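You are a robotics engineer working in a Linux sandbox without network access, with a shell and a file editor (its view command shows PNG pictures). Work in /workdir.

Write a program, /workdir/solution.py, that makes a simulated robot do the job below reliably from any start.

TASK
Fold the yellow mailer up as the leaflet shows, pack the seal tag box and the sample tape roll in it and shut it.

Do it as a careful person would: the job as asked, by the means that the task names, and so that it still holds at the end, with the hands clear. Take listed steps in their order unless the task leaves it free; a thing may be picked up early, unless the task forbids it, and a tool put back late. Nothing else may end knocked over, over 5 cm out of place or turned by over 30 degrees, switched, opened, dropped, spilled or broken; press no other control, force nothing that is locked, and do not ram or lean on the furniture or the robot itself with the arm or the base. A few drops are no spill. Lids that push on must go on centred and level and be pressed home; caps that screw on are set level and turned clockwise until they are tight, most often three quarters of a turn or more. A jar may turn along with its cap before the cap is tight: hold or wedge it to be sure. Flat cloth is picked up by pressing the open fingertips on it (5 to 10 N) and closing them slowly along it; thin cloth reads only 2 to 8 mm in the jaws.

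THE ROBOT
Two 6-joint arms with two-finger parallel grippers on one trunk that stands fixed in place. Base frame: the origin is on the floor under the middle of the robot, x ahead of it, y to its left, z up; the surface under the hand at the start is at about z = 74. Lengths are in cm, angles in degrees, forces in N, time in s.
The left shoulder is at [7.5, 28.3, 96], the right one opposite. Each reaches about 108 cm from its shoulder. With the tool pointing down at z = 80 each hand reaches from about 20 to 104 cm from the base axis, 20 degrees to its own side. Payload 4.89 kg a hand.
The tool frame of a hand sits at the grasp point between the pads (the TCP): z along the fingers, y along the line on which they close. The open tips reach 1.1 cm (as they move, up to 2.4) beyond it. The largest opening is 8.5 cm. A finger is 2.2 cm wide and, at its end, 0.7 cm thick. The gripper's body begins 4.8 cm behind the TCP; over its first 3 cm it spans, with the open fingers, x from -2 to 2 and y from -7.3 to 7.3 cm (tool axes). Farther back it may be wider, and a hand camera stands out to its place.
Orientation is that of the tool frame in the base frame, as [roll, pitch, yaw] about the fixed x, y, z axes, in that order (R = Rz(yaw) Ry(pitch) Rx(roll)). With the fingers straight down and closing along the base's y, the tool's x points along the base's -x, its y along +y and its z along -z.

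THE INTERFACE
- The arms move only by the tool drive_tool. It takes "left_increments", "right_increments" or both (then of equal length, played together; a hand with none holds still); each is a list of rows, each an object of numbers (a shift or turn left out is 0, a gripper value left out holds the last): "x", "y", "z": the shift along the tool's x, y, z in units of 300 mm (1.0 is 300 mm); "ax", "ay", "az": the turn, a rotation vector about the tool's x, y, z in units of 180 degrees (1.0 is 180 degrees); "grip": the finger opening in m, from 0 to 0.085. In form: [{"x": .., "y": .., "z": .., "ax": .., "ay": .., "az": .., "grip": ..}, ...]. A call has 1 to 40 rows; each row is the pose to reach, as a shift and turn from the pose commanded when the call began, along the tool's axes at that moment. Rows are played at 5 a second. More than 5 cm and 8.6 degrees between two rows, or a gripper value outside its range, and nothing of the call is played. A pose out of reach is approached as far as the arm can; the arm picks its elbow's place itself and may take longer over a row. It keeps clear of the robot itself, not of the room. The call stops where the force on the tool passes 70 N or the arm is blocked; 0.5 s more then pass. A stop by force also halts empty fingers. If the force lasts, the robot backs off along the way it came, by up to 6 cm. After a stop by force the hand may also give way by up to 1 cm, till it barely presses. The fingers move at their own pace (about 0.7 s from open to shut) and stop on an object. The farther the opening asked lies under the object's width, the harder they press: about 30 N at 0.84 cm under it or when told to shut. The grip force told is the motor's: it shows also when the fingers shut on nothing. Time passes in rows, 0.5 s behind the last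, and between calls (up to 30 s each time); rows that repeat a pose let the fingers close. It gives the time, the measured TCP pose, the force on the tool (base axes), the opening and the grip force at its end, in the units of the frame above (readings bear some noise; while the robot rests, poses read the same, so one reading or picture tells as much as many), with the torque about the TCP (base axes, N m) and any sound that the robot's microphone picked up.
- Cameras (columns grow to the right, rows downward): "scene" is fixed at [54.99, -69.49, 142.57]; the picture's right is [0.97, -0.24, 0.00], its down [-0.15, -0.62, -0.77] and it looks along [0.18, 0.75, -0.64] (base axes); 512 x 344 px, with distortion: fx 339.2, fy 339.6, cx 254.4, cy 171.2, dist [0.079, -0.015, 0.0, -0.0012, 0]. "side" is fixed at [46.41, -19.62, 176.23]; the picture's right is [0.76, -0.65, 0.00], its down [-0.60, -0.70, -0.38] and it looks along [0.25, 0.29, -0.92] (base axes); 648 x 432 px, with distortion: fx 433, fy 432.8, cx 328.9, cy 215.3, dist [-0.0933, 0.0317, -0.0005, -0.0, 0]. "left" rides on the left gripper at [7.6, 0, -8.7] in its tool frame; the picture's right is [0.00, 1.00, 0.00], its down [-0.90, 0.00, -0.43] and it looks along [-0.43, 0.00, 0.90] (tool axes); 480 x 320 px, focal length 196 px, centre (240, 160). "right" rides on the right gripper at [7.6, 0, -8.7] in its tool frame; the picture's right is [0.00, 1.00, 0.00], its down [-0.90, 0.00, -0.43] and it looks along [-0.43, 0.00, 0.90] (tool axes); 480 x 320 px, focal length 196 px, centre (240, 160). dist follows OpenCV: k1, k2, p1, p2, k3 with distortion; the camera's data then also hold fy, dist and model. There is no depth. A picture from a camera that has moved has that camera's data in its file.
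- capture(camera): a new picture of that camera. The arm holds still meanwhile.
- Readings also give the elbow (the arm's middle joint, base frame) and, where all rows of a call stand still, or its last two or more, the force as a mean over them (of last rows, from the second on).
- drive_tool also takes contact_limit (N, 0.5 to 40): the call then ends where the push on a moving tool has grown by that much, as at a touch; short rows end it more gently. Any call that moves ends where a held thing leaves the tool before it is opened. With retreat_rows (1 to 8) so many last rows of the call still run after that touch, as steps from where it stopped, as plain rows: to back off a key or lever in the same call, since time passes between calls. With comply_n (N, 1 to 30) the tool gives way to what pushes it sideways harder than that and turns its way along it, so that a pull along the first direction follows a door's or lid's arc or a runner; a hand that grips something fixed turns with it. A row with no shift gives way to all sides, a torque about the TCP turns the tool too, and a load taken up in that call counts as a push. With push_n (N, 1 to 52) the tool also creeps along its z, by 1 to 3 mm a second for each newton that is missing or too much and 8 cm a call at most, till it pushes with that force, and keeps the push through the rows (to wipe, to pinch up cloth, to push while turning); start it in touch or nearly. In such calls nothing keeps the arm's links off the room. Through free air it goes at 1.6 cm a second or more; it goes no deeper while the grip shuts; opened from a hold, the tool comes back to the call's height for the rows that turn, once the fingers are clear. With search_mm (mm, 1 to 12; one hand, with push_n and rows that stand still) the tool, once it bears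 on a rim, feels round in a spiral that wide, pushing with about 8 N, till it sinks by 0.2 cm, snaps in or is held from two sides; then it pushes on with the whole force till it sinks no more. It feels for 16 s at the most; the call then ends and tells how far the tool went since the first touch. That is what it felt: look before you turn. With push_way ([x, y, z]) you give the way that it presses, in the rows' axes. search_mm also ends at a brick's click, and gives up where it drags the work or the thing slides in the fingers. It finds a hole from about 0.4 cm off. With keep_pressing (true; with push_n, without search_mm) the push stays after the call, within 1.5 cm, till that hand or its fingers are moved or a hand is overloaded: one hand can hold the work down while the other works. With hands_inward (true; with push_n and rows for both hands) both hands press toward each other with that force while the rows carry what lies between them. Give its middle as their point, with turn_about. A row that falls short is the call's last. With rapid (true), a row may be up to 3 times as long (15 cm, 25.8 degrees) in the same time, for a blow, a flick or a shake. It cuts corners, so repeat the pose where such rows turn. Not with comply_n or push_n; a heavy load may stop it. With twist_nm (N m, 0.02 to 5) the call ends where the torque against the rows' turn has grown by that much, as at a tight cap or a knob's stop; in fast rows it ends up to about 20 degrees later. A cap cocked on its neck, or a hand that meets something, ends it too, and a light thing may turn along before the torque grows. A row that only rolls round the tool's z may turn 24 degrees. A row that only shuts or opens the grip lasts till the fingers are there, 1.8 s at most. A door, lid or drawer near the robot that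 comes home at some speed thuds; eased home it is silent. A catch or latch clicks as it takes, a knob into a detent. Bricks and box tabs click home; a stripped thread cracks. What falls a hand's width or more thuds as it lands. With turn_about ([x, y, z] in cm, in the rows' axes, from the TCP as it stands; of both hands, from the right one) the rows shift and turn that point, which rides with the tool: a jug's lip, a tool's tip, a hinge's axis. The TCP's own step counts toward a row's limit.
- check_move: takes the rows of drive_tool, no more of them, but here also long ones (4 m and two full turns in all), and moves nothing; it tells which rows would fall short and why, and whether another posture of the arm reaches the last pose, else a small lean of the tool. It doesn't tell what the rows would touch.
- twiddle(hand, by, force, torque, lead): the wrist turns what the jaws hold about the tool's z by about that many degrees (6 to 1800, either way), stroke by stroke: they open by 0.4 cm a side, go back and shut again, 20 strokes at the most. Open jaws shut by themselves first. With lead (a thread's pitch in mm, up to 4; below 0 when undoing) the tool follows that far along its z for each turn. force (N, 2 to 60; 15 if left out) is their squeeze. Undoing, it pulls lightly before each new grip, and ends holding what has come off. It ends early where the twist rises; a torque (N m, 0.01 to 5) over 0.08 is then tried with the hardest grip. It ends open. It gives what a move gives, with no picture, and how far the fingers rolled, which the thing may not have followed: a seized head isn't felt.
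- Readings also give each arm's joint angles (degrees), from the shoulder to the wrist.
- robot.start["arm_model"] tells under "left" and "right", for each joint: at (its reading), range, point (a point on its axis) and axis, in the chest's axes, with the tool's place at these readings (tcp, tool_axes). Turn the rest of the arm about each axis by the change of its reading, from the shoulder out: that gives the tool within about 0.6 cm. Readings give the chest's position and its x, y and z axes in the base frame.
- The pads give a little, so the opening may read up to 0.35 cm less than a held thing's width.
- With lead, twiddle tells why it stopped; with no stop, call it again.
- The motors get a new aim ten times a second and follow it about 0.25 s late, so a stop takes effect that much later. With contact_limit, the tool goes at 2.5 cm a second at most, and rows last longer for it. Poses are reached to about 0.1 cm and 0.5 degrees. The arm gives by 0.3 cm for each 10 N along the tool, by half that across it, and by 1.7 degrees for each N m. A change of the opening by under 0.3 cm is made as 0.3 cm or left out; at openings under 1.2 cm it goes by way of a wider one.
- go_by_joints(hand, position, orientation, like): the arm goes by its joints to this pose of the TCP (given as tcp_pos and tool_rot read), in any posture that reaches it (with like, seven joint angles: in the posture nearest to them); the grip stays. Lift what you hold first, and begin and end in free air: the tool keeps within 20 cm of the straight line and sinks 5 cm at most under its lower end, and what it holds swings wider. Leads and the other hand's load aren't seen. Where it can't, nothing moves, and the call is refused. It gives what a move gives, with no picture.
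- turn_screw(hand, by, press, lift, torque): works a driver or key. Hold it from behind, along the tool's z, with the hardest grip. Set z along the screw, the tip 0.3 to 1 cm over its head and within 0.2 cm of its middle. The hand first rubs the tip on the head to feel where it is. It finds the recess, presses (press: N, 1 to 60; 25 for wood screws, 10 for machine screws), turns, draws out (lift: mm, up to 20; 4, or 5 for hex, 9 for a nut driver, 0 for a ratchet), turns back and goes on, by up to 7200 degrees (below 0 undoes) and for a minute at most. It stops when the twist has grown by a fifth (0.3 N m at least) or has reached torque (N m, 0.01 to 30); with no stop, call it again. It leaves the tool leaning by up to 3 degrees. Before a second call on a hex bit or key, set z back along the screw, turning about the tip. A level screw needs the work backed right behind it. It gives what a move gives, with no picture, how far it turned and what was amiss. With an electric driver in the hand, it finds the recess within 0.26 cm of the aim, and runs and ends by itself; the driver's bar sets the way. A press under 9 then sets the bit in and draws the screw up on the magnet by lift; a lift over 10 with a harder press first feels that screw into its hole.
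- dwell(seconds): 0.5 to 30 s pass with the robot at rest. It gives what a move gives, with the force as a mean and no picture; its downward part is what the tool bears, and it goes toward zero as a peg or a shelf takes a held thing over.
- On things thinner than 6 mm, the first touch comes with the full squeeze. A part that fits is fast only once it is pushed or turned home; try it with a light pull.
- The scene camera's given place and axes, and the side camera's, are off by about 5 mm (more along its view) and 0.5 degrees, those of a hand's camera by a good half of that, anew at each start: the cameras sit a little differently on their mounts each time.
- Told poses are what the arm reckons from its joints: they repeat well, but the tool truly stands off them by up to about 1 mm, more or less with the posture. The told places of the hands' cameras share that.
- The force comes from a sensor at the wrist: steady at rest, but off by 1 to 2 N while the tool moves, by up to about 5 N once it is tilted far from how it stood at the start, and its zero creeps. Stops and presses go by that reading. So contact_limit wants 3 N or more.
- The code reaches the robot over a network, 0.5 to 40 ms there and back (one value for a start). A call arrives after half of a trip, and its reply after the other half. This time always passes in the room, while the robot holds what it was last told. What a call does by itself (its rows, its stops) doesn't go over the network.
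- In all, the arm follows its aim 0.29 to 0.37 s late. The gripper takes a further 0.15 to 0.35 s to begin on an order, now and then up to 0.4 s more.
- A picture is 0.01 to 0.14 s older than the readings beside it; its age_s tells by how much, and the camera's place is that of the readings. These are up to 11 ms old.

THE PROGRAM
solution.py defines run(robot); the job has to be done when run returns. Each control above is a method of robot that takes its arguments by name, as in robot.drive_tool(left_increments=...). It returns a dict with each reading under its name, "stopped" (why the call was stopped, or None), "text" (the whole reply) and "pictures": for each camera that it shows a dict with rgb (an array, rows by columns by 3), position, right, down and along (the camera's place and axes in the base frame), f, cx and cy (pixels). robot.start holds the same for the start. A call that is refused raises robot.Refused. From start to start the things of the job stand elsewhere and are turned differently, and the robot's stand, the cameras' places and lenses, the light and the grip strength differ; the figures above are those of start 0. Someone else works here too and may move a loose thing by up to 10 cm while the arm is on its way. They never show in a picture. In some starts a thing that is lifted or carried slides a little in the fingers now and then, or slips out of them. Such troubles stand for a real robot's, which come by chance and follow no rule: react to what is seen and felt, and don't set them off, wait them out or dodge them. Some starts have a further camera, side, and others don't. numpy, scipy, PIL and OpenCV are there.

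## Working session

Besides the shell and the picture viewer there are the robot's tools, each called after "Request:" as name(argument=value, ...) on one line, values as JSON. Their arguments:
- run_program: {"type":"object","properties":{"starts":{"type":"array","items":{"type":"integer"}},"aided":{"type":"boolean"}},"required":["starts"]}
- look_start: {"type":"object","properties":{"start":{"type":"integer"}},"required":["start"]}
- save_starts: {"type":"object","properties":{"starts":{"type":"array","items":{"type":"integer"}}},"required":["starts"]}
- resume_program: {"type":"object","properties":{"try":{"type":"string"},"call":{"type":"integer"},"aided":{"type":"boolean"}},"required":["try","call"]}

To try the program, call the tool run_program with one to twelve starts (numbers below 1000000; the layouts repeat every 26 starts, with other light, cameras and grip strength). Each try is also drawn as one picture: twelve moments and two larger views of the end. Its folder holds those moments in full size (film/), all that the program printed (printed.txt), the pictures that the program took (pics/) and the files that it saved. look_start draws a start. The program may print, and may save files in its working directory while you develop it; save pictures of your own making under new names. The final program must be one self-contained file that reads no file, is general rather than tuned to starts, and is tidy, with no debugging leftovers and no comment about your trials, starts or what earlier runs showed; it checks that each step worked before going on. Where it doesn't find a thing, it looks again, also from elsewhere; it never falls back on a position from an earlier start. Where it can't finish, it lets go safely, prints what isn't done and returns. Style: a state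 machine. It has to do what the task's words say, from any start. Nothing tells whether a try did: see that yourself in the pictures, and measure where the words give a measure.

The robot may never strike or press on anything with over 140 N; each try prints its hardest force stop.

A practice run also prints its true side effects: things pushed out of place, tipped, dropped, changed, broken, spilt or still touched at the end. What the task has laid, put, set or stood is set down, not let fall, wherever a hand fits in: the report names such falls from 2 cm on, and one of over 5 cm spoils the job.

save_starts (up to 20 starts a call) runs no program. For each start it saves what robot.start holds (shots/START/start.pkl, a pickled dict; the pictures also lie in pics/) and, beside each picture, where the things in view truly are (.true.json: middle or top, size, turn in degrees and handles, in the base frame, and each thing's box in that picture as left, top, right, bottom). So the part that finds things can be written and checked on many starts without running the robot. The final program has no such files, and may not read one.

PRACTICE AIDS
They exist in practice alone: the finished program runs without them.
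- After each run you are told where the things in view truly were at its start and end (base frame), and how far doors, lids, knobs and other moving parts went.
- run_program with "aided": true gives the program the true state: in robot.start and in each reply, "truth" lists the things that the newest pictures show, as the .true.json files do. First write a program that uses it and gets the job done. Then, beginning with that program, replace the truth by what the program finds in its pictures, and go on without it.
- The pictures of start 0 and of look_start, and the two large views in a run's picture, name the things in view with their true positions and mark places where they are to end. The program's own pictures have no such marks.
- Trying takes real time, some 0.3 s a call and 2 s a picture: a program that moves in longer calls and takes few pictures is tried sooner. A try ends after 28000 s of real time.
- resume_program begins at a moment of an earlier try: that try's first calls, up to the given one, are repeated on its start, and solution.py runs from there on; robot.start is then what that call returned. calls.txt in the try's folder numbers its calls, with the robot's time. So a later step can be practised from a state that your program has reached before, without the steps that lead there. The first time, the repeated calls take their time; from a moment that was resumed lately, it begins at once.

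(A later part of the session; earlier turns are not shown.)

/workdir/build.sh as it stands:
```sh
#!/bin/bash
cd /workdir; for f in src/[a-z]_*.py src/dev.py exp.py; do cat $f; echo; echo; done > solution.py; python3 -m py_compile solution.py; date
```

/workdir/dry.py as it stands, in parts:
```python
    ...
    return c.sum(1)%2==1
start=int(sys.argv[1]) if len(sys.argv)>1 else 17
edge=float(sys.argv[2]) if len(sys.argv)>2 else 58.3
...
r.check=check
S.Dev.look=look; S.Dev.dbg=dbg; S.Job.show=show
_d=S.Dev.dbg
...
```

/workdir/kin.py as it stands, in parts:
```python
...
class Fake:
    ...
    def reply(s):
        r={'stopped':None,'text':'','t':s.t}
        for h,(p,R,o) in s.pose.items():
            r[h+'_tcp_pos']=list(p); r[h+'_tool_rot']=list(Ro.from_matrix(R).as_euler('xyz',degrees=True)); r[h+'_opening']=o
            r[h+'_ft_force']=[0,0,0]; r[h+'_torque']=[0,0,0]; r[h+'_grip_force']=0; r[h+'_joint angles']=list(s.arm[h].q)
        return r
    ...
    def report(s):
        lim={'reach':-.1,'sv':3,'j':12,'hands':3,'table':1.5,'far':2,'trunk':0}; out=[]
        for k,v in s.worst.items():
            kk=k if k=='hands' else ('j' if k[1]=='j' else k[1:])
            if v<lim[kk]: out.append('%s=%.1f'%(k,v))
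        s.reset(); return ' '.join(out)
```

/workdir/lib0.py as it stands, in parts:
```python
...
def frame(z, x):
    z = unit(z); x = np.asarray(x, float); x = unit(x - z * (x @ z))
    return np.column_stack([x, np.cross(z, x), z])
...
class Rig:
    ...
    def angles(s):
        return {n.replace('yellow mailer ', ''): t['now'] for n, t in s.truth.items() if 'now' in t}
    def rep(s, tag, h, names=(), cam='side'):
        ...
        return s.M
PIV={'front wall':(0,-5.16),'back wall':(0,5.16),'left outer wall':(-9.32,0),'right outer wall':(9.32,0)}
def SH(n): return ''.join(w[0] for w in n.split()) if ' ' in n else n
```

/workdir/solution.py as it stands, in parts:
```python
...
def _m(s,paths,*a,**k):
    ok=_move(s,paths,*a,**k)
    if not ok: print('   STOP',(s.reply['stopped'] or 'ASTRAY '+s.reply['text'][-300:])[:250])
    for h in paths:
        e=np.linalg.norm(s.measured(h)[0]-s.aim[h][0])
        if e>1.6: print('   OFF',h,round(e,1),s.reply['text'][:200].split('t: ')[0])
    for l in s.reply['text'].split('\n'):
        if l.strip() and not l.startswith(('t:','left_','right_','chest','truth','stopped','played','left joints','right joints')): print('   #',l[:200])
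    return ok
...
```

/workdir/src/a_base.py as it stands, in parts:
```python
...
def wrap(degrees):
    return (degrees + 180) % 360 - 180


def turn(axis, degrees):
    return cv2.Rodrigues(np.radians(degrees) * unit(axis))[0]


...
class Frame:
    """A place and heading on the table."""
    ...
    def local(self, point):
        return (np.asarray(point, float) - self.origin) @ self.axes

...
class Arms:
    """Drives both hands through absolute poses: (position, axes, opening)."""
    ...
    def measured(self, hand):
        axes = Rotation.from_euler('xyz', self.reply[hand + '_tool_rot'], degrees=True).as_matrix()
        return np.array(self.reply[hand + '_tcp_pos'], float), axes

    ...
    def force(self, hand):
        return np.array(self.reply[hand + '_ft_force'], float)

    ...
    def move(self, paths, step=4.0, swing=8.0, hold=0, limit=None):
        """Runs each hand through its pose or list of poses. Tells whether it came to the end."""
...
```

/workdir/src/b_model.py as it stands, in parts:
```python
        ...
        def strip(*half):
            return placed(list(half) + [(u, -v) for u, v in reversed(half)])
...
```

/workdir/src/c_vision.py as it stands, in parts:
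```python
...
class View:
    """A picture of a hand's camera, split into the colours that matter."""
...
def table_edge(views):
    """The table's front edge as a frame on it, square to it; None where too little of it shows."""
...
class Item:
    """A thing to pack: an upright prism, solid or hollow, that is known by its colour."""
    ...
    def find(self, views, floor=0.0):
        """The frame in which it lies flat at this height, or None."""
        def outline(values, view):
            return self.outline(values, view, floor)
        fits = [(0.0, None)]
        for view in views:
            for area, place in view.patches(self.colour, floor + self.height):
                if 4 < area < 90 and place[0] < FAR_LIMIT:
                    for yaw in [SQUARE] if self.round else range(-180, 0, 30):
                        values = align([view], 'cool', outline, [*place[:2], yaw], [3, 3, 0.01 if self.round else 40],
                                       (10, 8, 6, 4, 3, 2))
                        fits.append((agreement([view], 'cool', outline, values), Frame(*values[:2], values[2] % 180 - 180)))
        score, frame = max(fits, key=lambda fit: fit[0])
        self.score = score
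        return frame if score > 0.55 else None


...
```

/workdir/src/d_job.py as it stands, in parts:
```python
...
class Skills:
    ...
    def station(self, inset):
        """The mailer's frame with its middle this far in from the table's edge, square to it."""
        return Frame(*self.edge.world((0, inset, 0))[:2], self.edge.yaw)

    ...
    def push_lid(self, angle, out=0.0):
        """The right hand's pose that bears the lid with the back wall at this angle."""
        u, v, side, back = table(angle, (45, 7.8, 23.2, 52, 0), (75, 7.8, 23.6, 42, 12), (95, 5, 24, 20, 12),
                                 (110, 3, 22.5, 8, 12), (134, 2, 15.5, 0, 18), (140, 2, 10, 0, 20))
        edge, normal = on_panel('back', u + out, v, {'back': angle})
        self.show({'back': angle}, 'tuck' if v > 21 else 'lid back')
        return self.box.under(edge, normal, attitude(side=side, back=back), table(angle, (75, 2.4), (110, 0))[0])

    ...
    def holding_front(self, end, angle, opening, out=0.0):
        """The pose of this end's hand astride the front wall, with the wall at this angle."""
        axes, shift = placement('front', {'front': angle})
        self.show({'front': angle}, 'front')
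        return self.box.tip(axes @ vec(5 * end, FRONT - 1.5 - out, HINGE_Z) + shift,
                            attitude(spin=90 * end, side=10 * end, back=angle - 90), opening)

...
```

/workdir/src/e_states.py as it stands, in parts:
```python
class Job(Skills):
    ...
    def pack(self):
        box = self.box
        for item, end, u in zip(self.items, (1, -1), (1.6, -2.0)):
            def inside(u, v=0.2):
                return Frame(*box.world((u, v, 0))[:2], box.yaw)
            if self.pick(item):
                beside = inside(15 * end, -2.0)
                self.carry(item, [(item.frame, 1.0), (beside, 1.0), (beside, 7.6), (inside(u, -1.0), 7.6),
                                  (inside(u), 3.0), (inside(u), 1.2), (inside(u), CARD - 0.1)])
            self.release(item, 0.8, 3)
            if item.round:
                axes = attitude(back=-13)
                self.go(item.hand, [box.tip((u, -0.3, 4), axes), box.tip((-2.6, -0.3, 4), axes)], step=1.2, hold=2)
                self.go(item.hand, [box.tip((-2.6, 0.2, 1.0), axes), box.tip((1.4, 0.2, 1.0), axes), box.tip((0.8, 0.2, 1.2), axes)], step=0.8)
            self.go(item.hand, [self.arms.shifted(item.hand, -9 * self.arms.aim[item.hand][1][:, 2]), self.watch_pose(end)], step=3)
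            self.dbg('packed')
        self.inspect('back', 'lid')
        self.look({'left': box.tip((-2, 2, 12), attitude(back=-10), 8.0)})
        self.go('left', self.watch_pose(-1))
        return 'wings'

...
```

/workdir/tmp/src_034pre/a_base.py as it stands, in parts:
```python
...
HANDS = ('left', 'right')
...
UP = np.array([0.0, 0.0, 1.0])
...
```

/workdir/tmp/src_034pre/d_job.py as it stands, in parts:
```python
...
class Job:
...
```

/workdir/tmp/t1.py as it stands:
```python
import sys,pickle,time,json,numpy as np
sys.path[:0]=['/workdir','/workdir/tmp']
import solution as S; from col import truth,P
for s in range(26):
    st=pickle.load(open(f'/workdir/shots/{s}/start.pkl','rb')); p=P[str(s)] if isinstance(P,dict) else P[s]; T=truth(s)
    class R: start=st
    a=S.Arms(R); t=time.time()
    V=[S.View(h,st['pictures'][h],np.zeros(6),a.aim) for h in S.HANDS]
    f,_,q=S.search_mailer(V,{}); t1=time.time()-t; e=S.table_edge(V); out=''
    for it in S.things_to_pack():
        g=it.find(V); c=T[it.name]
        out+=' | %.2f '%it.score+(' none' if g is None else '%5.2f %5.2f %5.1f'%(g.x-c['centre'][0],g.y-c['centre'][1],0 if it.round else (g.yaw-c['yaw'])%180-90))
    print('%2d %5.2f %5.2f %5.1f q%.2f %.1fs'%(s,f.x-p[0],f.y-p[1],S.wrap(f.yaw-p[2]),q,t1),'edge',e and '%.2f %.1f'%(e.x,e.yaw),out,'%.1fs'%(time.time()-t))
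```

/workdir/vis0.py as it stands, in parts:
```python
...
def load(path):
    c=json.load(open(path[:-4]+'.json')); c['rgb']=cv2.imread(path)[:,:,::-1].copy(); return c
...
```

View /workdir/tmp/a.png

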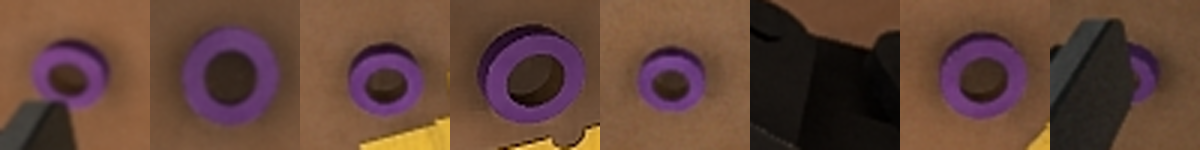

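```bash
cd /workdir; cat > src/dev.py <<'E'
import pickle
np.set_printoptions(suppress=True, precision=2, linewidth=200)
PIV={'front wall':(0,-5.16),'back wall':(0,5.16),'left outer wall':(-9.32,0),'right outer wall':(9.32,0)}
def SH(n): return ''.join(w[0] for w in n.split()) if ' ' in n else n
def fmt(d): return ' '.join('%s=%s'%kv for kv in sorted(d.items()))
class Dev(Job):
    truth={}; count=0; state=''
    def __init__(s,robot):
        super().__init__(robot); s.robot=robot; s.pics=[]; s.truth={}; s.aided='truth' in robot.start
        s.cams=[c for c in ('side','scene') if c in robot.start.get('pictures',{})] or ['side','scene']
        def picture(camera):
            r=robot.capture(camera=camera); s.take(r); s.pics.append((camera,r['pictures'][camera],dict(s.arms.aim))); return r['pictures'][camera]
        s.arms.picture=picture
    def take(s,r):
        t=r.get('truth')
        if t:
            for x in (t['things'] if isinstance(t, dict) else t): s.truth[x['name']] = x
    def note(s, cams):
        if s.aided:
            for c in cams:
                if c in s.cams or c in HANDS: s.take(s.robot.capture(camera=c))
    def record(s,views):
        if s.folds: s.note(('side',) if 'side' in s.cams else ('scene',))
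        s.count+=1; f=s.true_pose()
        pickle.dump(dict(state=s.state,pics=s.pics,truth=s.truth,true=f and (f.x,f.y,f.yaw),box=s.box and (s.box.x,s.box.y,s.box.yaw),folds=dict(s.folds),mount=s.mount,angles=s.angles()),open('look%02d.pkl'%s.count,'wb'))
        s.pics=[]; s.last=s.truth; s.truth={}
    def angles(s): return {SH(n.replace('yellow mailer ', '')): round(t['now']) for n, t in s.truth.items() if 'now' in t and abs(t['now'])>1}
    def true_pose(s):
        m=s.truth.get('yellow mailer'); A=[];B=[]
        for n,uv in PIV.items():
            t=s.truth.get('yellow mailer '+n)
            if t: A.append(uv);B.append(t['pivot'][:2])
        if m: A.append((0,0)); B.append(m['centre'][:2])
        if len(A)<2: return m and Frame(*m['centre'][:2],m['yaw'])
        A=np.array(A);B=np.array(B);A0=A-A.mean(0);B0=B-B.mean(0)
        yaw=np.degrees(np.arctan2((A0[:,0]*B0[:,1]-A0[:,1]*B0[:,0]).sum(),(A0*B0).sum()))
        return Frame(*(B.mean(0)-turn(UP,yaw)[:2,:2]@A.mean(0)),yaw)
    def off(s):
        f=s.true_pose(); m=s.truth.get('yellow mailer',{})
        return 'd%s %.1f%s'%(s.box.local(f.origin)[:2],wrap(f.yaw-s.box.yaw),' t%s'%m['tilt'] if m.get('tilt') else '') if f and s.box else ''
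    def cmp(s,tag,items=False):
        s.truth=s.last; out=''
        if items:
            out='edge '+('%.2f %.1f'%(s.edge.x,s.edge.yaw) if s.edge else 'none')
            for it in s.items:
                t=s.truth.get(it.name); out+=' | %.2f '%it.score
                if it.frame: out+='(%.0f %.0f)'%(it.frame.x,it.frame.y)+(' %s'%(t['centre'][:2]-it.frame.origin[:2]) if t else '')
        print('*%d'%s.count,tag,s.box and '(%.1f %.1f %.1f)'%(s.box.x,s.box.y,s.box.yaw),s.off(),fmt(s.angles()),out); s.truth={}
    def dbg(s, tag, cams=('side',)):
        s.truth={}; s.note(cams if 'side' in s.cams else [c.replace('side','scene') for c in cams]); a=s.arms
        its=' '.join('%s%s'%(SH(it.name),s.box.local(s.truth[it.name]['centre'])) for it in s.items if it.name in s.truth and tag=='packed')
        print(' ',tag,s.off(),fmt({k:v for k,v in s.angles().items() if abs(v-s.shown.get(k,0))>1}),its,'L',np.round(s.box.axes.T@a.force('left')),'R',np.round(s.box.axes.T@a.force('right')))
        s.shown={**s.shown,**s.angles()}; s.truth={}
    shown={}
_move=Arms.move
def _m(s,paths,*a,**k):
    ok=_move(s,paths,*a,**k)
    if not ok: print('   STOP',(s.reply['stopped'] or 'ASTRAY '+s.reply['text'][-300:])[:120])
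    for h in paths:
        e=np.linalg.norm(s.measured(h)[0]-s.aim[h][0])
        if e>1.6: print('   OFF',h,round(e,1),s.reply['text'][:200].split('t: ')[0])
    for l in s.reply['text'].split('\n'):
        if l.strip() and not l.startswith(('t:','left_','right_','chest','truth','stopped','played','left joints','right joints')): print('   #',l[:160])
    return ok
Arms.move=_m
Job.show=lambda *a: None
def play(j,state,until='done'):
    for _ in range(40):
        if state==until: break
        j.state=state; print('==',state,'t=%d'%j.arms.reply['t']); state=getattr(j,state)()
E
cat > exp.py <<'E'
def run(robot):
    play(Dev(robot),'survey')
E
./build.sh; sed -i 's/out+=.* | %.2f.*/out+=" | %.2f "%it.score+(" none" if g is None else "%5.2f %5.2f %5.1f"%(g.x-c["centre"][0],g.y-c["centre"][1],0 if it.round else (g.yaw-c["yaw"])%180-90))/' tmp/t1.py; python3 tmp/t1.py | cut -d'|' -f2-
```

```text
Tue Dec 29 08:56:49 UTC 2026
 0.88 -0.09 -0.48   0.0 | 0.86 -0.18  1.16   0.8 1.9s
 0.82  0.55  0.05   0.0 | 0.94  0.25  0.38  -0.5 1.9s
 0.87  0.56 -0.10   0.0 | 0.93  0.47  0.25   0.7 1.8s
 0.84 -0.14  0.11   0.0 | 0.95 -0.16 -0.28   0.9 1.9s
 0.83  0.60 -0.33   0.0 | 0.95  0.00 -0.12  -0.1 2.0s
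 0.82  0.30  0.64   0.0 | 0.95  0.30 -0.23  -0.4 2.0s
 0.87  0.60 -0.61   0.0 | 0.95  0.05  0.65   1.5 2.0s
 0.87  0.01 -0.01   0.0 | 0.95  0.42  0.48   1.6 1.9s
 0.83  0.15  0.13   0.0 | 0.91 -0.02  0.23   0.5 1.9s
 0.90 -0.07  0.17   0.0 | 0.95  0.08  0.11  -0.4 1.9s
 0.88  0.07 -0.05   0.0 | 0.95  0.38  0.26  -0.2 1.9s
 0.81 -0.28 -0.03   0.0 | 0.60 -0.94 -1.32 -89.7 1.6s
 0.82  0.10  0.47   0.0 | 0.00  none 1.8s
 0.92 -0.12  0.12   0.0 | 0.94 -0.14 -0.18   0.1 1.9s
 0.83  0.26  0.45   0.0 | 0.96  0.10 -0.02  -0.2 1.3s
 0.86  0.56 -0.52   0.0 | 0.95  0.57  0.42  -1.7 1.3s
 0.87  0.02 -0.28   0.0 | 0.91 -0.09 -0.21   0.7 1.3s
 0.78  0.51 -0.49   0.0 | 0.87  0.97  0.53  -2.1 1.4s
 0.75  0.04  0.09   0.0 | 0.91  0.55 -0.33   1.4 1.3s
 0.75  0.79 -1.20   0.0 | 0.93  0.39 -0.25  -0.5 1.2s
 0.82 -0.11 -0.14   0.0 | 0.91 -0.13  0.08   1.5 1.6s
 0.87 -0.08  0.24   0.0 | 0.92  0.02  0.43  -0.1 1.8s
 0.83  0.08  0.12   0.0 | 0.90  0.16 -0.25   0.2 1.8s
 0.73  0.15 -0.03   0.0 | 0.91  0.32 -0.10  -1.7 1.4s
 0.00  none | 0.91 -0.02 -0.59   1.2 1.5s
 0.84  0.12 -0.12   0.0 | 0.95 -0.15 -0.35  -0.7 1.5s
```

```bash
cd /workdir; python3 - <<'E'
s=open('dry.py').read()
i=s.index("start=int(sys.argv"); j=s.index("pend=[]")
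s=s[:i]+'''sys.path.insert(0,'/workdir/tmp'); from col import truth,P as POSES
start=int(sys.argv[1]); first=sys.argv[2] if len(sys.argv)>2 else 'survey'; last=sys.argv[3] if len(sys.argv)>3 else 'done'
import pickle,os
_st=pickle.load(open('/workdir/shots/%d/start.pkl'%start,'rb'))
class _R: start=_st
edge=S.table_edge([S.View(h,_st['pictures'][h],np.zeros(6),S.Arms(_R).aim) for h in S.HANDS]); edge=round((edge.x-53.2)/5)*5+53.2
r=kin.Fake(start,edge); J=[]; tags=[]; near={}; QUIET=os.environ.get('Q')
def dbg(s,tag,*a,**k):
    out=r.report()+' '+('' if QUIET else ' '.join('%s=%.1f'%kv for kv in near.items() if kv[1]<.6))
    if out.strip(): print('  --',s.state,tag[:12],out, where if near.get('grippers',9)<1 else '')
    near.clear()
'''+s[j:]
i=s.index("S.Dev.look=look")
s=s[:i]+'''S.Dev.dbg=dbg; S.Dev.cmp=dbg; S.Job.show=show
def look(s,poses): s.arms.move(poses,hold=2); return []
S.Dev.look=look
j=S.Dev(r); T=truth(start); p=POSES[str(start)]; j.box=S.Frame(*p); j.edge=S.Frame(edge,0,-90)
if first!='survey': j.box=j.station(6.5)
if not QUIET: J.append(j)
S.search_mailer=lambda *a:(j.box,{},1); S.table_edge=lambda v:j.edge; S.calibrate=lambda v,f:(f,j.mount); S.fit_mailer=lambda v,f,*a,**k:(f,{},1)
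for it in j.items: c=T[it.name]; it.frame=S.Frame(*c['centre'][:2],-90 if it.round else (c['yaw']+90)%180-180)
S.Item.find=lambda s,*a,**k:s.frame; S.Dev.has_grip=lambda *a:True
_c=S.Dev.carry
def carry(s,item,stages): item.frame=stages[-1][0]; return _c(s,item,stages)
S.Dev.carry=carry
st=first; seq=[]
while st!=last and len(seq)<40: j.state=st; seq.append(st); st=getattr(j,st)(); dbg(j,'end')
print(start,edge,'t=%d'%r.t,' '.join(x for x in seq if x in('park','turn')))
'''
open('dry.py','w').write(s)
E
for s in $(seq 0 25); do Q=1 python3 dry.py $s survey crease; done 2>&1 | cut -c1-150 | awk '!seen[$0]++'
```

```text
0 53.2 t=25 turn
1 53.2 t=41 park turn
2 58.2 t=49 park turn turn
3 58.2 t=39 park turn
4 63.2 t=54 park turn turn
5 58.2 t=49 park turn
6 58.2 t=38 park turn
7 58.2 t=38 turn turn
8 58.2 t=36 turn turn
9 53.2 t=41 park turn
10 53.2 t=66 park turn turn
11 53.2 t=37 turn turn
12 63.2 t=26 turn
13 58.2 t=51 park turn turn
14 63.2 t=53 park turn turn
15 58.2 t=55 park turn
16 58.2 t=40 park turn
17 58.2 t=36 park turn
18 58.2 t=24 turn
19 58.2 t=52 park turn
20 58.2 t=43 park turn
21 58.2 t=39 park turn
22 53.2 t=47 park turn
23 58.2 t=42 park turn
24 58.2 t=37 turn turn
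25 53.2 t=50 park turn
```

```bash
cd /workdir; sed -i 's/score > 0.55/score > 0.65/' src/c_vision.py; ./build.sh; python3 dry.py 17 crease | cut -c1-260; for s in 0 4; do Q=1 python3 dry.py $s crease; done | cut -c1-200
```

```text
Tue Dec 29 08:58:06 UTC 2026
  -- walls lid up  Rpad:lid=0.3 Rbody:tuck=0.0 
  -- walls front up  Rpad:lid=0.3 Rbody:tuck=0.0 
  -- overfold back over  Rpad:lid=0.2 Rpad:tuck=0.5 Rbody:tuck=0.0 
  -- overfold inspect 1.00  Rpad:tuck=0.5 Rbody:tuck=0.0 Rpad:lid=0.5 
  -- ears ear over  Lbody:left_wing=0.2 Rpad:front=0.0 Rbody:front=0.6 
  -- ears ear over  Lbody:left_wing=0.4 Rpad:front=0.0 Rbody:front=0.6 Lpad:left_back_ear=0.6 
  -- ears inspect 1.00  Lpad:left_back_ear=0.4 Lbody:left_back_ear=0.6 Rbody:front=0.6 
  -- ears ear over  Rbody:right_wing=0.2 Lpad:front=0.0 Lbody:front=0.6 
  -- ears ear over  Lpad:front=0.0 Lbody:front=0.6 Rbody:right_wing=0.4 Rpad:right_back_ear=0.6 
  -- ears inspect 1.00  Lbody:front=0.6 Rpad:right_back_ear=0.4 Rbody:right_back_ear=0.6 
  -- first_end back pushed  Rpad:tuck=0.0 Rbody:tuck=0.4 
  -- first_end lift  Rbody:right_inner=0.2 Lpad:front=0.0 Lbody:front=0.6 
  -- first_end in  Lpad:front=0.0 Lbody:front=0.6 
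  -- first_end pinch 0.0  Lpad:front=0.0 Lbody:front=0.6 Rpad:right_front_ear=0.0 Rbody:right_outer=0.3 Rbody:right_top=0.5 Rbody:right_inner=0.3 
  -- first_end down 2.9 0.0  Lpad:front=0.0 Lbody:front=0.6 Rpad:right_front_ear=0.0 Rbody:right_front_ear=0.5 Rbody:right_outer=0.3 Rbody:right_top=0.5 Rbody:right_inner=0.3 
  -- first_end down 2.4 0.0  Lpad:front=0.0 Lbody:front=0.6 Rbody:front=0.4 Rpad:right_front_ear=0.0 Rbody:right_front_ear=0.5 Rbody:right_outer=0.3 Rbody:right_top=0.5 Rbody:right_inner=0.3 
  -- first_end down 1.9 0.0  Lpad:front=0.0 Lbody:front=0.6 Rbody:front=0.3 Rpad:right_front_ear=0.0 Rbody:right_front_ear=0.5 Rbody:right_outer=0.3 Rbody:right_top=0.5 Rbody:right_inner=0.3 
  -- first_end down 1.4 0.0  Lpad:front=0.0 Lbody:front=0.6 Rbody:front=0.2 Rpad:right_front_ear=0.0 Rbody:right_front_ear=0.4 Rbody:right_outer=0.3 Rbody:right_top=0.5 Rbody:right_inner=0.3 
  -- first_end down 1.0 0.0  Lpad:front=0.0 Lbody:front=0.6 Rbody:front=0.0 Rpad:right_front_ear=0.0 Rbody:right_front_ear=0.4 Rbody:right_outer=0.3 Rbody:right_top=0.5 Rbody:right_inner=0.3 
  -- first_end inspect 1.00  Lpad:front=0.0 Lbody:front=0.6 Rbody:front=0.3 
  -- second_end lift  Lbody:left_inner=0.2 Rpad:right_outer=0.1 Rbody:right_outer=0.3 Rpad:right_top=0.0 Rbody:right_top=0.5 Rpad:right_inner=0.1 Rbody:right_inner=0.3 Rbody:front=0.5 Rpad:right_front_ear=0.0 Rbody:right_front_ear=0.5 
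  -- second_end in  Rbody:front=0.5 Rpad:right_front_ear=0.0 Rbody:right_front_ear=0.5 Rpad:right_outer=0.1 Rbody:right_outer=0.3 Rpad:right_top=0.0 Rbody:right_top=0.5 Rpad:right_inner=0.1 Rbody:right_inner=0.3 
  -- second_end pinch 0.0  Lpad:left_front_ear=0.0 Rbody:front=0.5 Rpad:right_front_ear=0.0 Rbody:right_front_ear=0.5 Rpad:right_outer=0.1 Rbody:right_outer=0.3 Rpad:right_top=0.0 Rbody:right_top=0.5 Rpad:right_inner=0.1 Rbody:right_inner=0.3 Lbody:left_outer=
  -- second_end down 2.9 0.0  Lpad:left_front_ear=0.0 Lbody:left_front_ear=0.5 Rbody:front=0.5 Rpad:right_front_ear=0.0 Rbody:right_front_ear=0.5 Rpad:right_outer=0.1 Rbody:right_outer=0.3 Rpad:right_top=0.0 Rbody:right_top=0.5 Rpad:right_inner=0.1 Rbody:right
  -- second_end down 2.4 0.0  Lbody:front=0.5 Lpad:left_front_ear=0.0 Lbody:left_front_ear=0.5 Rbody:front=0.5 Rpad:right_front_ear=0.0 Rbody:right_front_ear=0.5 Rpad:right_outer=0.1 Rbody:right_outer=0.3 Rpad:right_top=0.0 Rbody:right_top=0.5 Rpad:right_inner
  -- second_end down 1.9 0.0  Lbody:front=0.4 Lpad:left_front_ear=0.0 Lbody:left_front_ear=0.5 Rbody:front=0.5 Rpad:right_front_ear=0.0 Rbody:right_front_ear=0.5 Rpad:right_outer=0.1 Rbody:right_outer=0.3 Rpad:right_top=0.0 Rbody:right_top=0.5 Rpad:right_inner
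  -- second_end down 1.4 0.0  Lbody:front=0.3 Lpad:left_front_ear=0.0 Lbody:left_front_ear=0.4 Rbody:front=0.5 Rpad:right_front_ear=0.0 Rbody:right_front_ear=0.5 Rpad:right_outer=0.1 Rbody:right_outer=0.3 Rpad:right_top=0.0 Rbody:right_top=0.5 Rpad:right_inner
  -- second_end down 1.0 0.0  Lbody:front=0.1 Lpad:left_front_ear=0.0 Lbody:left_front_ear=0.4 Rbody:front=0.5 Rpad:right_front_ear=0.0 Rbody:right_front_ear=0.5 Rpad:right_outer=0.1 Rbody:right_outer=0.3 Rpad:right_top=0.0 Rbody:right_top=0.5 Rpad:right_inner
  -- second_end inspect 1.00  Lbody:front=0.4 Rbody:front=0.5 Rpad:back=0.0 Rbody:lid=0.0 Rbody:tuck=0.1 Rpad:right_front_ear=0.0 Rbody:right_front_ear=0.5 Rpad:right_back_ear=0.0 Rbody:right_back_ear=0.5 Rbody:right_wing=0.0 Rpad:right_outer=0.1 Rbody:right_o
  -- pack carried 5.15  Rbody:right_front_ear=0.0 Rbody:right_outer=0.0 Rbody:right_top=0.0 Rbody:right_inner=0.4 
  -- pack packed  Rbody:right_top=0.5 Rbody:right_inner=0.4 
  -- pack carried 4.15  Lbody:left_front_ear=0.5 
  -- pack end  Lbody:tuck=0.0 
  -- wings wing over  Lbody:front=0.5 Lpad:left_front_ear=0.0 Lbody:left_front_ear=0.5 Rpad:lid=0.4 Lpad:left_outer=0.1 Lbody:left_outer=0.3 Lpad:left_top=0.0 Lbody:left_top=0.5 Lpad:left_inner=0.1 Lbody:left_inner=0.3 
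  -- wings wing over  Lbody:front=0.5 Lpad:lid=0.4 Lpad:left_front_ear=0.0 Lbody:left_front_ear=0.5 Lpad:left_outer=0.1 Lbody:left_outer=0.3 Lpad:left_top=0.0 Lbody:left_top=0.5 Lpad:left_inner=0.1 Lbody:left_inner=0.3 Rbody:front=0.5 Rpad:right_front_ear=0.0 
  -- wings inspect 1.00  Rbody:front=0.5 Rpad:right_front_ear=0.0 Rbody:right_front_ear=0.5 Rpad:right_outer=0.1 Rbody:right_outer=0.3 Rpad:right_top=0.0 Rbody:right_top=0.5 Rpad:right_inner=0.1 Rbody:right_inner=0.3 
  -- tuck tuck held 0.  Lbody:front=0.5 Lpad:left_front_ear=0.0 Lbody:left_front_ear=0.5 Lpad:left_outer=0.1 Lbody:left_outer=0.3 Lpad:left_top=0.0 Lbody:left_top=0.5 Lpad:left_inner=0.1 Lbody:left_inner=0.3 Rbody:tuck=0.1 
  -- tuck tuck over hands=2.2 Lbody:front=0.5 Lpad:left_front_ear=0.0 Lbody:left_front_ear=0.5 Lpad:left_outer=0.1 Lbody:left_outer=0.3 Lpad:left_top=0.0 Lbody:left_top=0.5 Lpad:left_inner=0.1 Lbody:left_inner=0.3 Rbody:tuck=0.0 
  -- tuck inspect 1.00 hands=2.2 Lbody:front=0.5 Lpad:left_front_ear=0.0 Lbody:left_front_ear=0.5 Lpad:left_outer=0.1 Lbody:left_outer=0.3 Lpad:left_top=0.0 Lbody:left_top=0.5 Lpad:left_inner=0.1 Lbody:left_inner=0.3 Rbody:tuck=0.0 
  -- lid lid 70  Rbody:tuck=0.5 
  -- lid opened  Rpad:front=0.5 
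17 58.2 t=428 
  -- crease inspect 1.00 Rj3=8.3  
  -- walls front up Rj3=9.3  
  -- first_end lift Rj3=9.4 Rj4=11.6  
  -- second_end lift Lj3=9.4 Lj4=11.7  
  -- tuck tuck over hands=2.2  
  -- tuck inspect 1.00 hands=2.2  
0 53.2 t=430 
  -- walls lid up Rfar=1.4  
  -- tuck tuck over hands=2.2  
  -- tuck inspect 1.00 hands=2.2  
4 63.2 t=429 
```

```bash
cd /workdir; sed -i 's/beside = inside(15 \* end, -2.0)/beside = inside(17.5 * end, -2.0)/; s/box.tip((-2, 2, 12), attitude(back=-10), 8.0)/box.tip((0, -1.5, 9), attitude(back=-5), 8.0)/' src/e_states.py
python3 - <<'E'
p='/workdir/src/dev.py'; s=open(p).read()
s=s.replace("PIV={","import builtins\ndef print(*a):\n    with open('log.txt','a') as f: builtins.print(*a,file=f)\nPIV={",1)
open(p,'w').write(s)
p='/workdir/dry.py'; s=open(p).read()
s=s.replace("if kv[1]<.6","if kv[1]<.1 and 'body' in kv[0]")
open(p,'w').write(s)
E
./build.sh; python3 dry.py 17 crease | grep pack | cut -c1-200; rm -f log.txt
```

```text
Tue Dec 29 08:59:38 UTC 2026
  -- pack end  Lbody:tuck=0.1 
```

Request:
run_program(starts=[4,10,19], aided=true)

```text
start 4: the program ran to its end; ended at 603 s after 302 calls; force stops 2, the hardest at 143 N; side effects: none; picture: runs/034_start4/film.png
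truly, at the start (base frame, cm): yellow mailer middle [83.9, -5.9, 74.1], turned 145.0 degrees; seal tag box middle [82.4, 17.3, 74.8], turned -120.0 degrees; yellow mailer inside top [83.7, -6.2, 74.3], turned 145.0 degrees; sample tape roll middle [81.6, -37.2, 74.9], turned -123.0 degrees; yellow mailer tuck flap middle [70.1, -25.4, 74.1], turned to -0.0 degrees (shut 90.0, open 0.0); yellow mailer right inner wall middle [68.3, 5.2, 74.1], turned to -0.0 degrees (shut 90.0, open 0.0); yellow mailer lid middle [74.5, -19.1, 74.1], turned to -0.0 degrees (shut 90.0, open 0.0); yellow mailer right lid wing middle [66.0, -13.1, 74.1], turned to 0.0 degrees (shut 90.0, open 0.0); yellow mailer right wall top middle [71.0, 3.3, 74.1], turned to -0.0 degrees (shut 90.0, open 0.0); yellow mailer right front ear middle [79.4, 7.2, 74.1], turned to -0.0 degrees (shut 90.0, open 0.0); yellow mailer right outer wall middle [73.8, 1.3, 74.1], turned to -0.0 degrees (shut 90.0, open 0.0); yellow mailer left lid wing middle [83.0, -25.1, 74.1], turned to 0.0 degrees (shut 90.0, open 0.0); yellow mailer back wall middle [79.2, -12.6, 74.1], turned to -0.0 degrees (shut 90.0, open 0.0); yellow mailer right back ear middle [70.1, -5.9, 74.1], turned to 0.0 degrees (shut 90.0, open 0.0); yellow mailer left back ear middle [88.4, -18.9, 74.1], turned to 0.0 degrees (shut 90.0, open 0.0); yellow mailer front wall middle [88.6, 0.8, 74.1], turned to 0.0 degrees (shut 90.0, open 0.0)
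truly, at the end (base frame, cm): yellow mailer middle [71.4, -0.4, 74.1], turned -90.0 degrees; seal tag box middle [71.6, 1.6, 75.1], turned 179.0 degrees; yellow mailer inside top [71.8, -0.4, 74.3], turned -90.0 degrees; sample tape roll middle [71.6, -5.5, 75.2], turned -120.0 degrees; yellow mailer left wall top middle [71.4, 8.6, 80.2], turned to 90.7 degrees (shut 90.0, open 0.0); yellow mailer right wall top middle [71.3, -9.5, 80.3], turned to 82.5 degrees (shut 90.0, open 0.0); yellow mailer left outer wall middle [71.4, 8.9, 77.2], turned to 89.5 degrees (shut 90.0, open 0.0); yellow mailer right outer wall middle [71.3, -9.8, 77.2], turned to 89.6 degrees (shut 90.0, open 0.0); yellow mailer left inner wall middle [71.4, 8.2, 77.3], turned to 88.6 degrees (shut 90.0, open 0.0); yellow mailer right lid wing middle [84.0, -10.0, 81.0], turned to 53.7 degrees (shut 90.0, open 0.0); yellow mailer right inner wall middle [71.3, -9.1, 77.4], turned to 96.7 degrees (shut 90.0, open 0.0); yellow mailer right front ear middle [68.4, -9.4, 77.1], turned to 89.4 degrees (shut 90.0, open 0.0); yellow mailer left lid wing middle [85.5, 9.9, 79.9], turned to 0.1 degrees (shut 90.0, open 0.0); yellow mailer left back ear middle [79.3, 10.8, 75.0], turned to 1.1 degrees (shut 90.0, open 0.0); yellow mailer right back ear middle [79.2, -11.7, 75.0], turned to 0.9 degrees (shut 90.0, open 0.0); yellow mailer front wall middle [66.2, -0.4, 77.2], turned to 89.7 degrees (shut 90.0, open 0.0)
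truly, parts that move: yellow mailer tuck flap turns from 90 (shut) to 0 (open) degrees: -0 at the start, -0.5 to -0 on the way, -0.5 at the end; yellow mailer right inner wall turns from 90 (shut) to 0 (open) degrees: -0 at the start, -0.1 to 109.9 on the way, 96.7 at the end; yellow mailer lid turns from 90 (shut) to 0 (open) degrees: -0 at the start, -0 to 39.5 on the way, 35.2 at the end; yellow mailer right lid wing turns from 90 (shut) to 0 (open) degrees: 0 at the start, 0 to 54 on the way, 53.7 at the end; yellow mailer right wall top turns from 90 (shut) to 0 (open) degrees: -0 at the start, -0.1 to 98.8 on the way, 82.5 at the end; yellow mailer right front ear turns from 90 (shut) to 0 (open) degrees: -0 at the start, -0 to 151.8 on the way, 89.4 at the end; yellow mailer right outer wall turns from 90 (shut) to 0 (open) degrees: -0 at the start, -0.1 to 90.4 on the way, 89.6 at the end; yellow mailer left lid wing turns from 90 (shut) to 0 (open) degrees: 0 at the start, 0 to 0.1 on the way, 0.1 at the end

start 10: the program crashed; ended at 350 s after 167 calls; force stops 2, the hardest at 232 N; side effects: none; picture: runs/034_start10/film.png
truly, at the start (base frame, cm): yellow mailer middle [77.7, 3.8, 74.1], turned 161.0 degrees; seal tag box middle [60.7, 23.7, 74.8], turned 106.0 degrees; yellow mailer inside top [77.6, 3.4, 74.3], turned 161.0 degrees; sample tape roll middle [58.9, -20.0, 74.9], turned -59.0 degrees; yellow mailer tuck flap middle [70.0, -18.8, 74.1], turned to -0.0 degrees (shut 90.0, open 0.0); yellow mailer lid middle [72.5, -11.6, 74.1], turned to -0.0 degrees (shut 90.0, open 0.0); yellow mailer right front ear middle [69.7, 15.1, 74.1], turned to -0.0 degrees (shut 90.0, open 0.0); yellow mailer left lid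 wing middle [82.4, -14.9, 74.1], turned to 0.0 degrees (shut 90.0, open 0.0); yellow mailer right lid wing middle [62.6, -8.2, 74.1], turned to 0.0 degrees (shut 90.0, open 0.0); yellow mailer right inner wall middle [59.7, 10.0, 74.1], turned to -0.0 degrees (shut 90.0, open 0.0); yellow mailer right wall top middle [62.8, 8.9, 74.1], turned to -0.0 degrees (shut 90.0, open 0.0); yellow mailer right outer wall middle [66.0, 7.8, 74.1], turned to -0.0 degrees (shut 90.0, open 0.0); yellow mailer back wall middle [75.1, -4.0, 74.1], turned to -0.0 degrees (shut 90.0, open 0.0); yellow mailer left back ear middle [85.8, -7.4, 74.1], turned to 0.0 degrees (shut 90.0, open 0.0); yellow mailer front wall middle [80.4, 11.6, 74.1], turned to 0.0 degrees (shut 90.0, open 0.0); yellow mailer right back ear middle [64.5, -0.2, 74.1], turned to 0.0 degrees (shut 90.0, open 0.0)
truly, at the end (base frame, cm): yellow mailer middle [61.4, 0.1, 74.2], turned -87.0 degrees; seal tag box middle [65.4, 35.0, 74.8], turned 179.0 degrees; yellow mailer inside top [61.8, 0.1, 74.3], turned -87.0 degrees; sample tape roll middle [65.8, -33.5, 74.9], turned -59.0 degrees; yellow mailer left front ear middle [52.8, 10.9, 74.2], turned to 0.5 degrees (shut 90.0, open 0.0); yellow mailer front wall middle [53.2, -0.3, 74.2], turned to 0.2 degrees (shut 90.0, open 0.0); yellow mailer left outer wall middle [60.8, 12.4, 74.2], turned to 0.7 degrees (shut 90.0, open 0.0); yellow mailer right front ear middle [53.9, -11.6, 74.2], turned to 0.3 degrees (shut 90.0, open 0.0); yellow mailer left wall top middle [60.6, 15.8, 74.2], turned to -0.0 degrees (shut 90.0, open 0.0); yellow mailer left inner wall middle [60.5, 19.1, 74.3], turned to 0.1 degrees (shut 90.0, open 0.0); yellow mailer right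 inner wall middle [62.3, -19.0, 74.2], turned to 0.7 degrees (shut 90.0, open 0.0); yellow mailer right wall top middle [62.2, -15.7, 74.2], turned to 0.7 degrees (shut 90.0, open 0.0); yellow mailer left back ear middle [68.9, 11.7, 74.2], turned to 0.2 degrees (shut 90.0, open 0.0); yellow mailer right outer wall middle [62.0, -12.3, 74.2], turned to 0.0 degrees (shut 90.0, open 0.0); yellow mailer back wall middle [69.6, 0.5, 74.2], turned to -0.4 degrees (shut 90.0, open 0.0); yellow mailer right back ear middle [70.0, -10.8, 74.2], turned to 0.2 degrees (shut 90.0, open 0.0)
truly, parts that move: yellow mailer tuck flap turns from 90 (shut) to 0 (open) degrees: -0 at the start, -0 to 0.1 on the way, 0.1 at the end; yellow mailer lid turns from 90 (shut) to 0 (open) degrees: -0 at the start, -0 to 0.4 on the way, 0.4 at the end; yellow mailer right front ear turns from 90 (shut) to 0 (open) degrees: -0 at the start, -0 to 0.3 on the way, 0.3 at the end; yellow mailer left lid wing turns from 90 (shut) to 0 (open) degrees: 0 at the start, 0 to 0.3 on the way, 0.2 at the end; yellow mailer right lid wing turns from 90 (shut) to 0 (open) degrees: 0 at the start, 0 to 1.1 on the way, 1.1 at the end; yellow mailer right inner wall turns from 90 (shut) to 0 (open) degrees: -0 at the start, -0 to 0.7 on the way, 0.7 at the end; yellow mailer right wall top turns from 90 (shut) to 0 (open) degrees: -0 at the start, -0 to 0.7 on the way, 0.7 at the end; yellow mailer right outer wall turns from 90 (shut) to 0 (open) degrees: -0 at the start, -0 to 0.3 on the way, 0 at the end
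Traceback (most recent call last):
  File "solution.py", line 1098, in run
    play(Dev(robot),'survey')
    ~~~~^^^^^^^^^^^^^^^^^^^^^
  File "solution.py", line 1094, in play
    j.state=state; print('==',state,'t=%d'%j.arms.reply['t']); state=getattr(j,state)()
                                                                     ~~~~~~~~~~~~~~~~^^
  File "solution.py", line 965, in first_end
    self.roll_end(1)
    ~~~~~~~~~~~~~^^^
  File "solution.py", line 753, in roll_end
    raise Trouble('edge')
<run_path>.Trouble: edge

start 19: the program ran to its end; ended at 576 s after 285 calls; force stops 3, the hardest at 152 N; side effects: none; picture: runs/034_start19/film.png
truly, at the start (base frame, cm): yellow mailer middle [78.0, 8.0, 74.1], turned -103.0 degrees; seal tag box middle [68.1, 27.9, 74.8], turned 145.0 degrees; yellow mailer inside top [78.4, 7.9, 74.3], turned -103.0 degrees; sample tape roll middle [78.1, -21.2, 74.9], turned -95.0 degrees; yellow mailer left front ear middle [72.7, 20.8, 74.1], turned to -0.0 degrees (shut 90.0, open 0.0); yellow mailer front wall middle [70.1, 9.8, 74.1], turned to 0.0 degrees (shut 90.0, open 0.0); yellow mailer left wall top middle [81.5, 23.4, 74.1], turned to -0.0 degrees (shut 90.0, open 0.0); yellow mailer left inner wall middle [82.3, 26.6, 74.1], turned to -0.0 degrees (shut 90.0, open 0.0); yellow mailer left outer wall middle [80.8, 20.1, 74.1], turned to -0.0 degrees (shut 90.0, open 0.0); yellow mailer right front ear middle [67.7, -1.2, 74.1], turned to -0.0 degrees (shut 90.0, open 0.0); yellow mailer left back ear middle [88.4, 17.2, 74.1], turned to 0.0 degrees (shut 90.0, open 0.0)
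truly, at the end (base frame, cm): yellow mailer middle [65.0, 1.4, 74.2], turned -84.0 degrees; seal tag box middle [79.3, 40.4, 74.8], turned -179.0 degrees; yellow mailer right lid wing middle [66.4, -8.9, 81.7], turned to -19.3 degrees (shut 90.0, open 0.0); yellow mailer left lid wing middle [63.9, 11.7, 80.9], turned to 0.6 degrees (shut 90.0, open 0.0); yellow mailer left inner wall middle [63.4, 15.8, 78.9], turned to 25.3 degrees (shut 90.0, open 0.0); yellow mailer right wall top middle [66.0, -7.6, 80.2], turned to 95.0 degrees (shut 90.0, open 0.0); yellow mailer left wall top middle [63.3, 16.6, 75.7], turned to 69.3 degrees (shut 90.0, open 0.0); yellow mailer right outer wall middle [66.1, -7.9, 77.2], turned to 89.5 degrees (shut 90.0, open 0.0); yellow mailer left front ear middle [61.0, 9.9, 77.2], turned to 90.8 degrees (shut 90.0, open 0.0); yellow mailer left back ear middle [66.8, 11.0, 77.0], turned to 79.8 degrees (shut 90.0, open 0.0); yellow mailer left outer wall middle [63.6, 13.6, 74.8], turned to 11.8 degrees (shut 90.0, open 0.0); yellow mailer lid middle [65.1, 1.4, 81.0], turned to 80.8 degrees (shut 90.0, open 0.0); yellow mailer tuck flap middle [60.2, 0.8, 78.9], turned to 96.9 degrees (shut 90.0, open 0.0); yellow mailer front wall middle [59.8, 0.8, 77.2], turned to 87.4 degrees (shut 90.0, open 0.0)
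truly, parts that move: yellow mailer left front ear turns from 90 (shut) to 0 (open) degrees: -0 at the start, -0 to 165.4 on the way, 90.8 at the end; yellow mailer front wall turns from 90 (shut) to 0 (open) degrees: 0 at the start, 0 to 91.9 on the way, 87.4 at the end; yellow mailer left wall top turns from 90 (shut) to 0 (open) degrees: -0 at the start, -0.2 to 121.2 on the way, 69.3 at the end; yellow mailer left inner wall turns from 90 (shut) to 0 (open) degrees: -0 at the start, -3.5 to 99 on the way, 25.3 at the end; yellow mailer left outer wall turns from 90 (shut) to 0 (open) degrees: -0 at the start, -0.1 to 90.4 on the way, 11.8 at the end; yellow mailer right front ear turns from 90 (shut) to 0 (open) degrees: -0 at the start, -0 to 151.4 on the way, 89.4 at the end; yellow mailer left back ear turns from 90 (shut) to 0 (open) degrees: 0 at the start, -72.1 to 144.1 on the way, 79.8 at the end; yellow mailer right inner wall turns from 90 (shut) to 0 (open) degrees: -0 at the start, -0.1 to 101.8 on the way, 84.3 at the end
```

```bash
cd /workdir; cut -c1-170 runs/034_start4/log.txt | head -90
```

```text
== survey t=0
*1 survey 0.96 (83.8 -6.2 144.7) d[ 0.12 -0.28] -0.1  edge 63.82 -90.0 | 0.82 (81 -38) [0.11 0.67] | 0.92 (83 17) [-0.55  0.44]
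== park t=2
  grip 4.55 11.5    L [-1.  0.  1.] R [ 0.  0. -0.]
  carried 4.55 12.4    L [-0.  1. -0.] R [ 0. -0.  0.]
== survey t=21
*3 survey 0.96 (83.9 -6.2 144.6) d[ 0.17 -0.23] -0.0  edge 63.83 -89.9 | 0.83 (81 -38) [0.13 0.65] | 0.95 (76 35) [ 0.11 -0.06]
== turn t=24
== survey t=39
*4 survey 0.95 (74.4 4.6 177.8) d[-0.14 -0.22] -0.1  edge 63.65 -90.1 | 0.84 (81 -38) [0.11 0.67] | 0.96 (76 35) [ 0.12 -0.05]
== turn t=41
== survey t=54
*5 survey 0.95 (72.4 4.3 -163.1) d[-0.13 -0.25] 0.4  edge 63.79 -90.2 | 0.83 (82 -38) [-0.55  0.4 ] | 0.92 (76 35) [ 0.12 -0.03]
== turn t=56
== survey t=69
*6 survey 0.95 (70.8 3.6 -141.5) d[-0.07 -0.21] 0.7  edge 63.66 -90.1 | 0.81 (82 -38) [0.09 0.69] | 0.91 (76 35) [ 0.11 -0.05]
== turn t=71
== survey t=83
*7 survey 0.95 (70.2 1.6 -106.5) d[-0.21 -0.01] 0.3  edge 63.66 -90.1 | 0.81 (82 -38) [0.06 0.63] | 0.95 (76 35) [ 0.07 -0.08]
== turn t=86
== survey t=98
*8 survey 0.95 (70.8 0.5 -94.7) d[-0.29  0.03] 0.1  edge 63.66 -90.1 | 0.82 (81 -38) [0.13 0.72] | 0.94 (76 35) [ 0.14 -0.03]
== turn t=100
== survey t=110
*9 survey 0.95 (69.9 -0.1 -88.7) d[-0.22  0.04] 0.2  edge 63.77 -90.2 | 0.84 (82 -38) [0.09 0.69] | 0.95 (76 35) [ 0.06 -0.05]
== calibrate t=113
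*12 calibrated [-0.02  0.26  0.06 -0.07 -0.12  0.03] [ 0.19 -0.08 -0.48 -0.33  0.07  0.13] (70.0 0.0 -88.5) d[-0.12 -0.03] 0.0  
== crease t=125
*13 inspect 0.88 back=-1 front=1 (70.2 0.0 -88.5) d[-0.06  0.26] -0.0 t20 fw=1 low=1 row=1 
== walls t=154
   STOP stopped in row 18 (right hand): the force on the tool passed its limit at 143 N (the readings are from after the stop); 
   # stops so far: 1, the hardest at 143 N
   STOP stopped in row 6 (right hand): the force on the tool passed its limit at 75 N (the readings are from after the stop); th
   # stops so far: 2, the hardest at 143 N
  lid up d[-0.11 -0.08] -0.2 bw=18  L [ 1. -2.  4.] R [ 3. -3.  7.]
   # stops so far: 2, the hardest at 143 N
   # stops so far: 2, the hardest at 143 N
   # stops so far: 2, the hardest at 143 N
   # stops so far: 2, the hardest at 143 N
  front up d[-0.65  0.5 ] 7.4 t3 bw=32 fw=81  L [2. 5. 8.] R [ 2. -1. -3.]
   # stops so far: 2, the hardest at 143 N
   # stops so far: 2, the hardest at 143 N
   # stops so far: 2, the hardest at 143 N
   # stops so far: 2, the hardest at 143 N
*14 inspect 0.97 back=31 front=40 (70.6 0.8 -80.1) d[0.04 0.02] 0.2 lfe=1 rlw=8 
== overfold t=195
   # stops so far: 2, the hardest at 143 N
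   STOP ASTRAY w 16: joint 3 at its end (1 is at the shoulder); short by 1.3 cm and 1.0 degrees)
right joints allow a turn about
   # right hand out of reach, approached as far as the arm can: row 16 (row 16: joint 3 at its end (1 is at the shoulder); short by 1.3 cm and 1.0 degrees)
   # stops so far: 2, the hardest at 143 N
   STOP ASTRAY ow 3: joint 3 at its end (1 is at the shoulder); short by 0.8 cm and 0.0 degrees)
right joints allow a turn about
   # right hand out of reach, approached as far as the arm can: row 3 (row 3: joint 3 at its end (1 is at the shoulder); short by 0.8 cm and 0.0 degrees)
   # stops so far: 2, the hardest at 143 N
  back over d[0.03 0.03] -0.1 fw=40 rlw=8  L [ 0. -3. 30.] R [ 1.  2. -2.]
   STOP stopped in row 10 (left hand): the held thing left the tool; the commanded pose is now the measured one
   # stops so far: 2, the hardest at 143 N
   STOP stopped in row 3 (left hand): the held thing left the tool; the commanded pose is now the measured one
   # stops so far: 2, the hardest at 143 N
   # stops so far: 2, the hardest at 143 N
   # stops so far: 2, the hardest at 143 N
*15 inspect 0.91 back=92 front=38 (69.9 3.5 -75.4) d[-0.11  0.01] 0.4 lbe=1 lfe=1 rlw=54 
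== ears t=221
   # stops so far: 2, the hardest at 143 N
   # stops so far: 2, the hardest at 143 N
   # stops so far: 2, the hardest at 143 N
  front pinched 0.33 d[-0.18  0.53] 0.3 bw=14 fw=90 lid=37 rlw=54  L [ 1. -0. -0.] R [-3.  4. 17.]
   # stops so far: 2, the hardest at 143 N
   # stops so far: 2, the hardest at 143 N
  ear over d[-0.18  0.48] 0.7   L [ 2.  1. -0.] R [-2.  4. 16.]
   # stops so far: 2, the hardest at 143 N
   # stops so far: 2, the hardest at 143 N
   # stops so far: 2, the hardest at 143 N
  ear over d[-0.16  0.46] 0.4 lfe=163  L [ 1.  2. -1.] R [ 0.  4. 15.]
   # stops so far: 2, the hardest at 143 N
   # stops so far: 2, the hardest at 143 N
   # stops so far: 2, the hardest at 143 N
   # stops so far: 2, the hardest at 143 N
   # stops so far: 2, the hardest at 143 N
   # stops so far: 2, the hardest at 143 N
*16 inspect 0.94 back=92 front=51 (70.5 3.5 -75.4) d[-0.17  0.06] 0.3 lbe=1 lfe=89 rlw=54 
   # stops so far: 2, the hardest at 143 N
   # stops so far: 2, the hardest at 143 N
   # stops so far: 2, the hardest at 143 N
  front pinched 0.29 d[-0.18 -0.05] -0.3 bw=16 lfe=89  L [ 0. -1.  5.] R [-0.  0. -1.]
   STOP ASTRAY w 16 (row 16: joint 3 at its end (1 is at the shoulder); short by 1.3 cm and 3.0 degrees)
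right joints allow a tu
   # right hand out of reach, approached as far as the arm can: row 16 (row 16: joint 3 at its end (1 is at the shoulder); short by 1.3 cm and 3.0 degrees)
   # stops so far: 2, the hardest at 143 N
```

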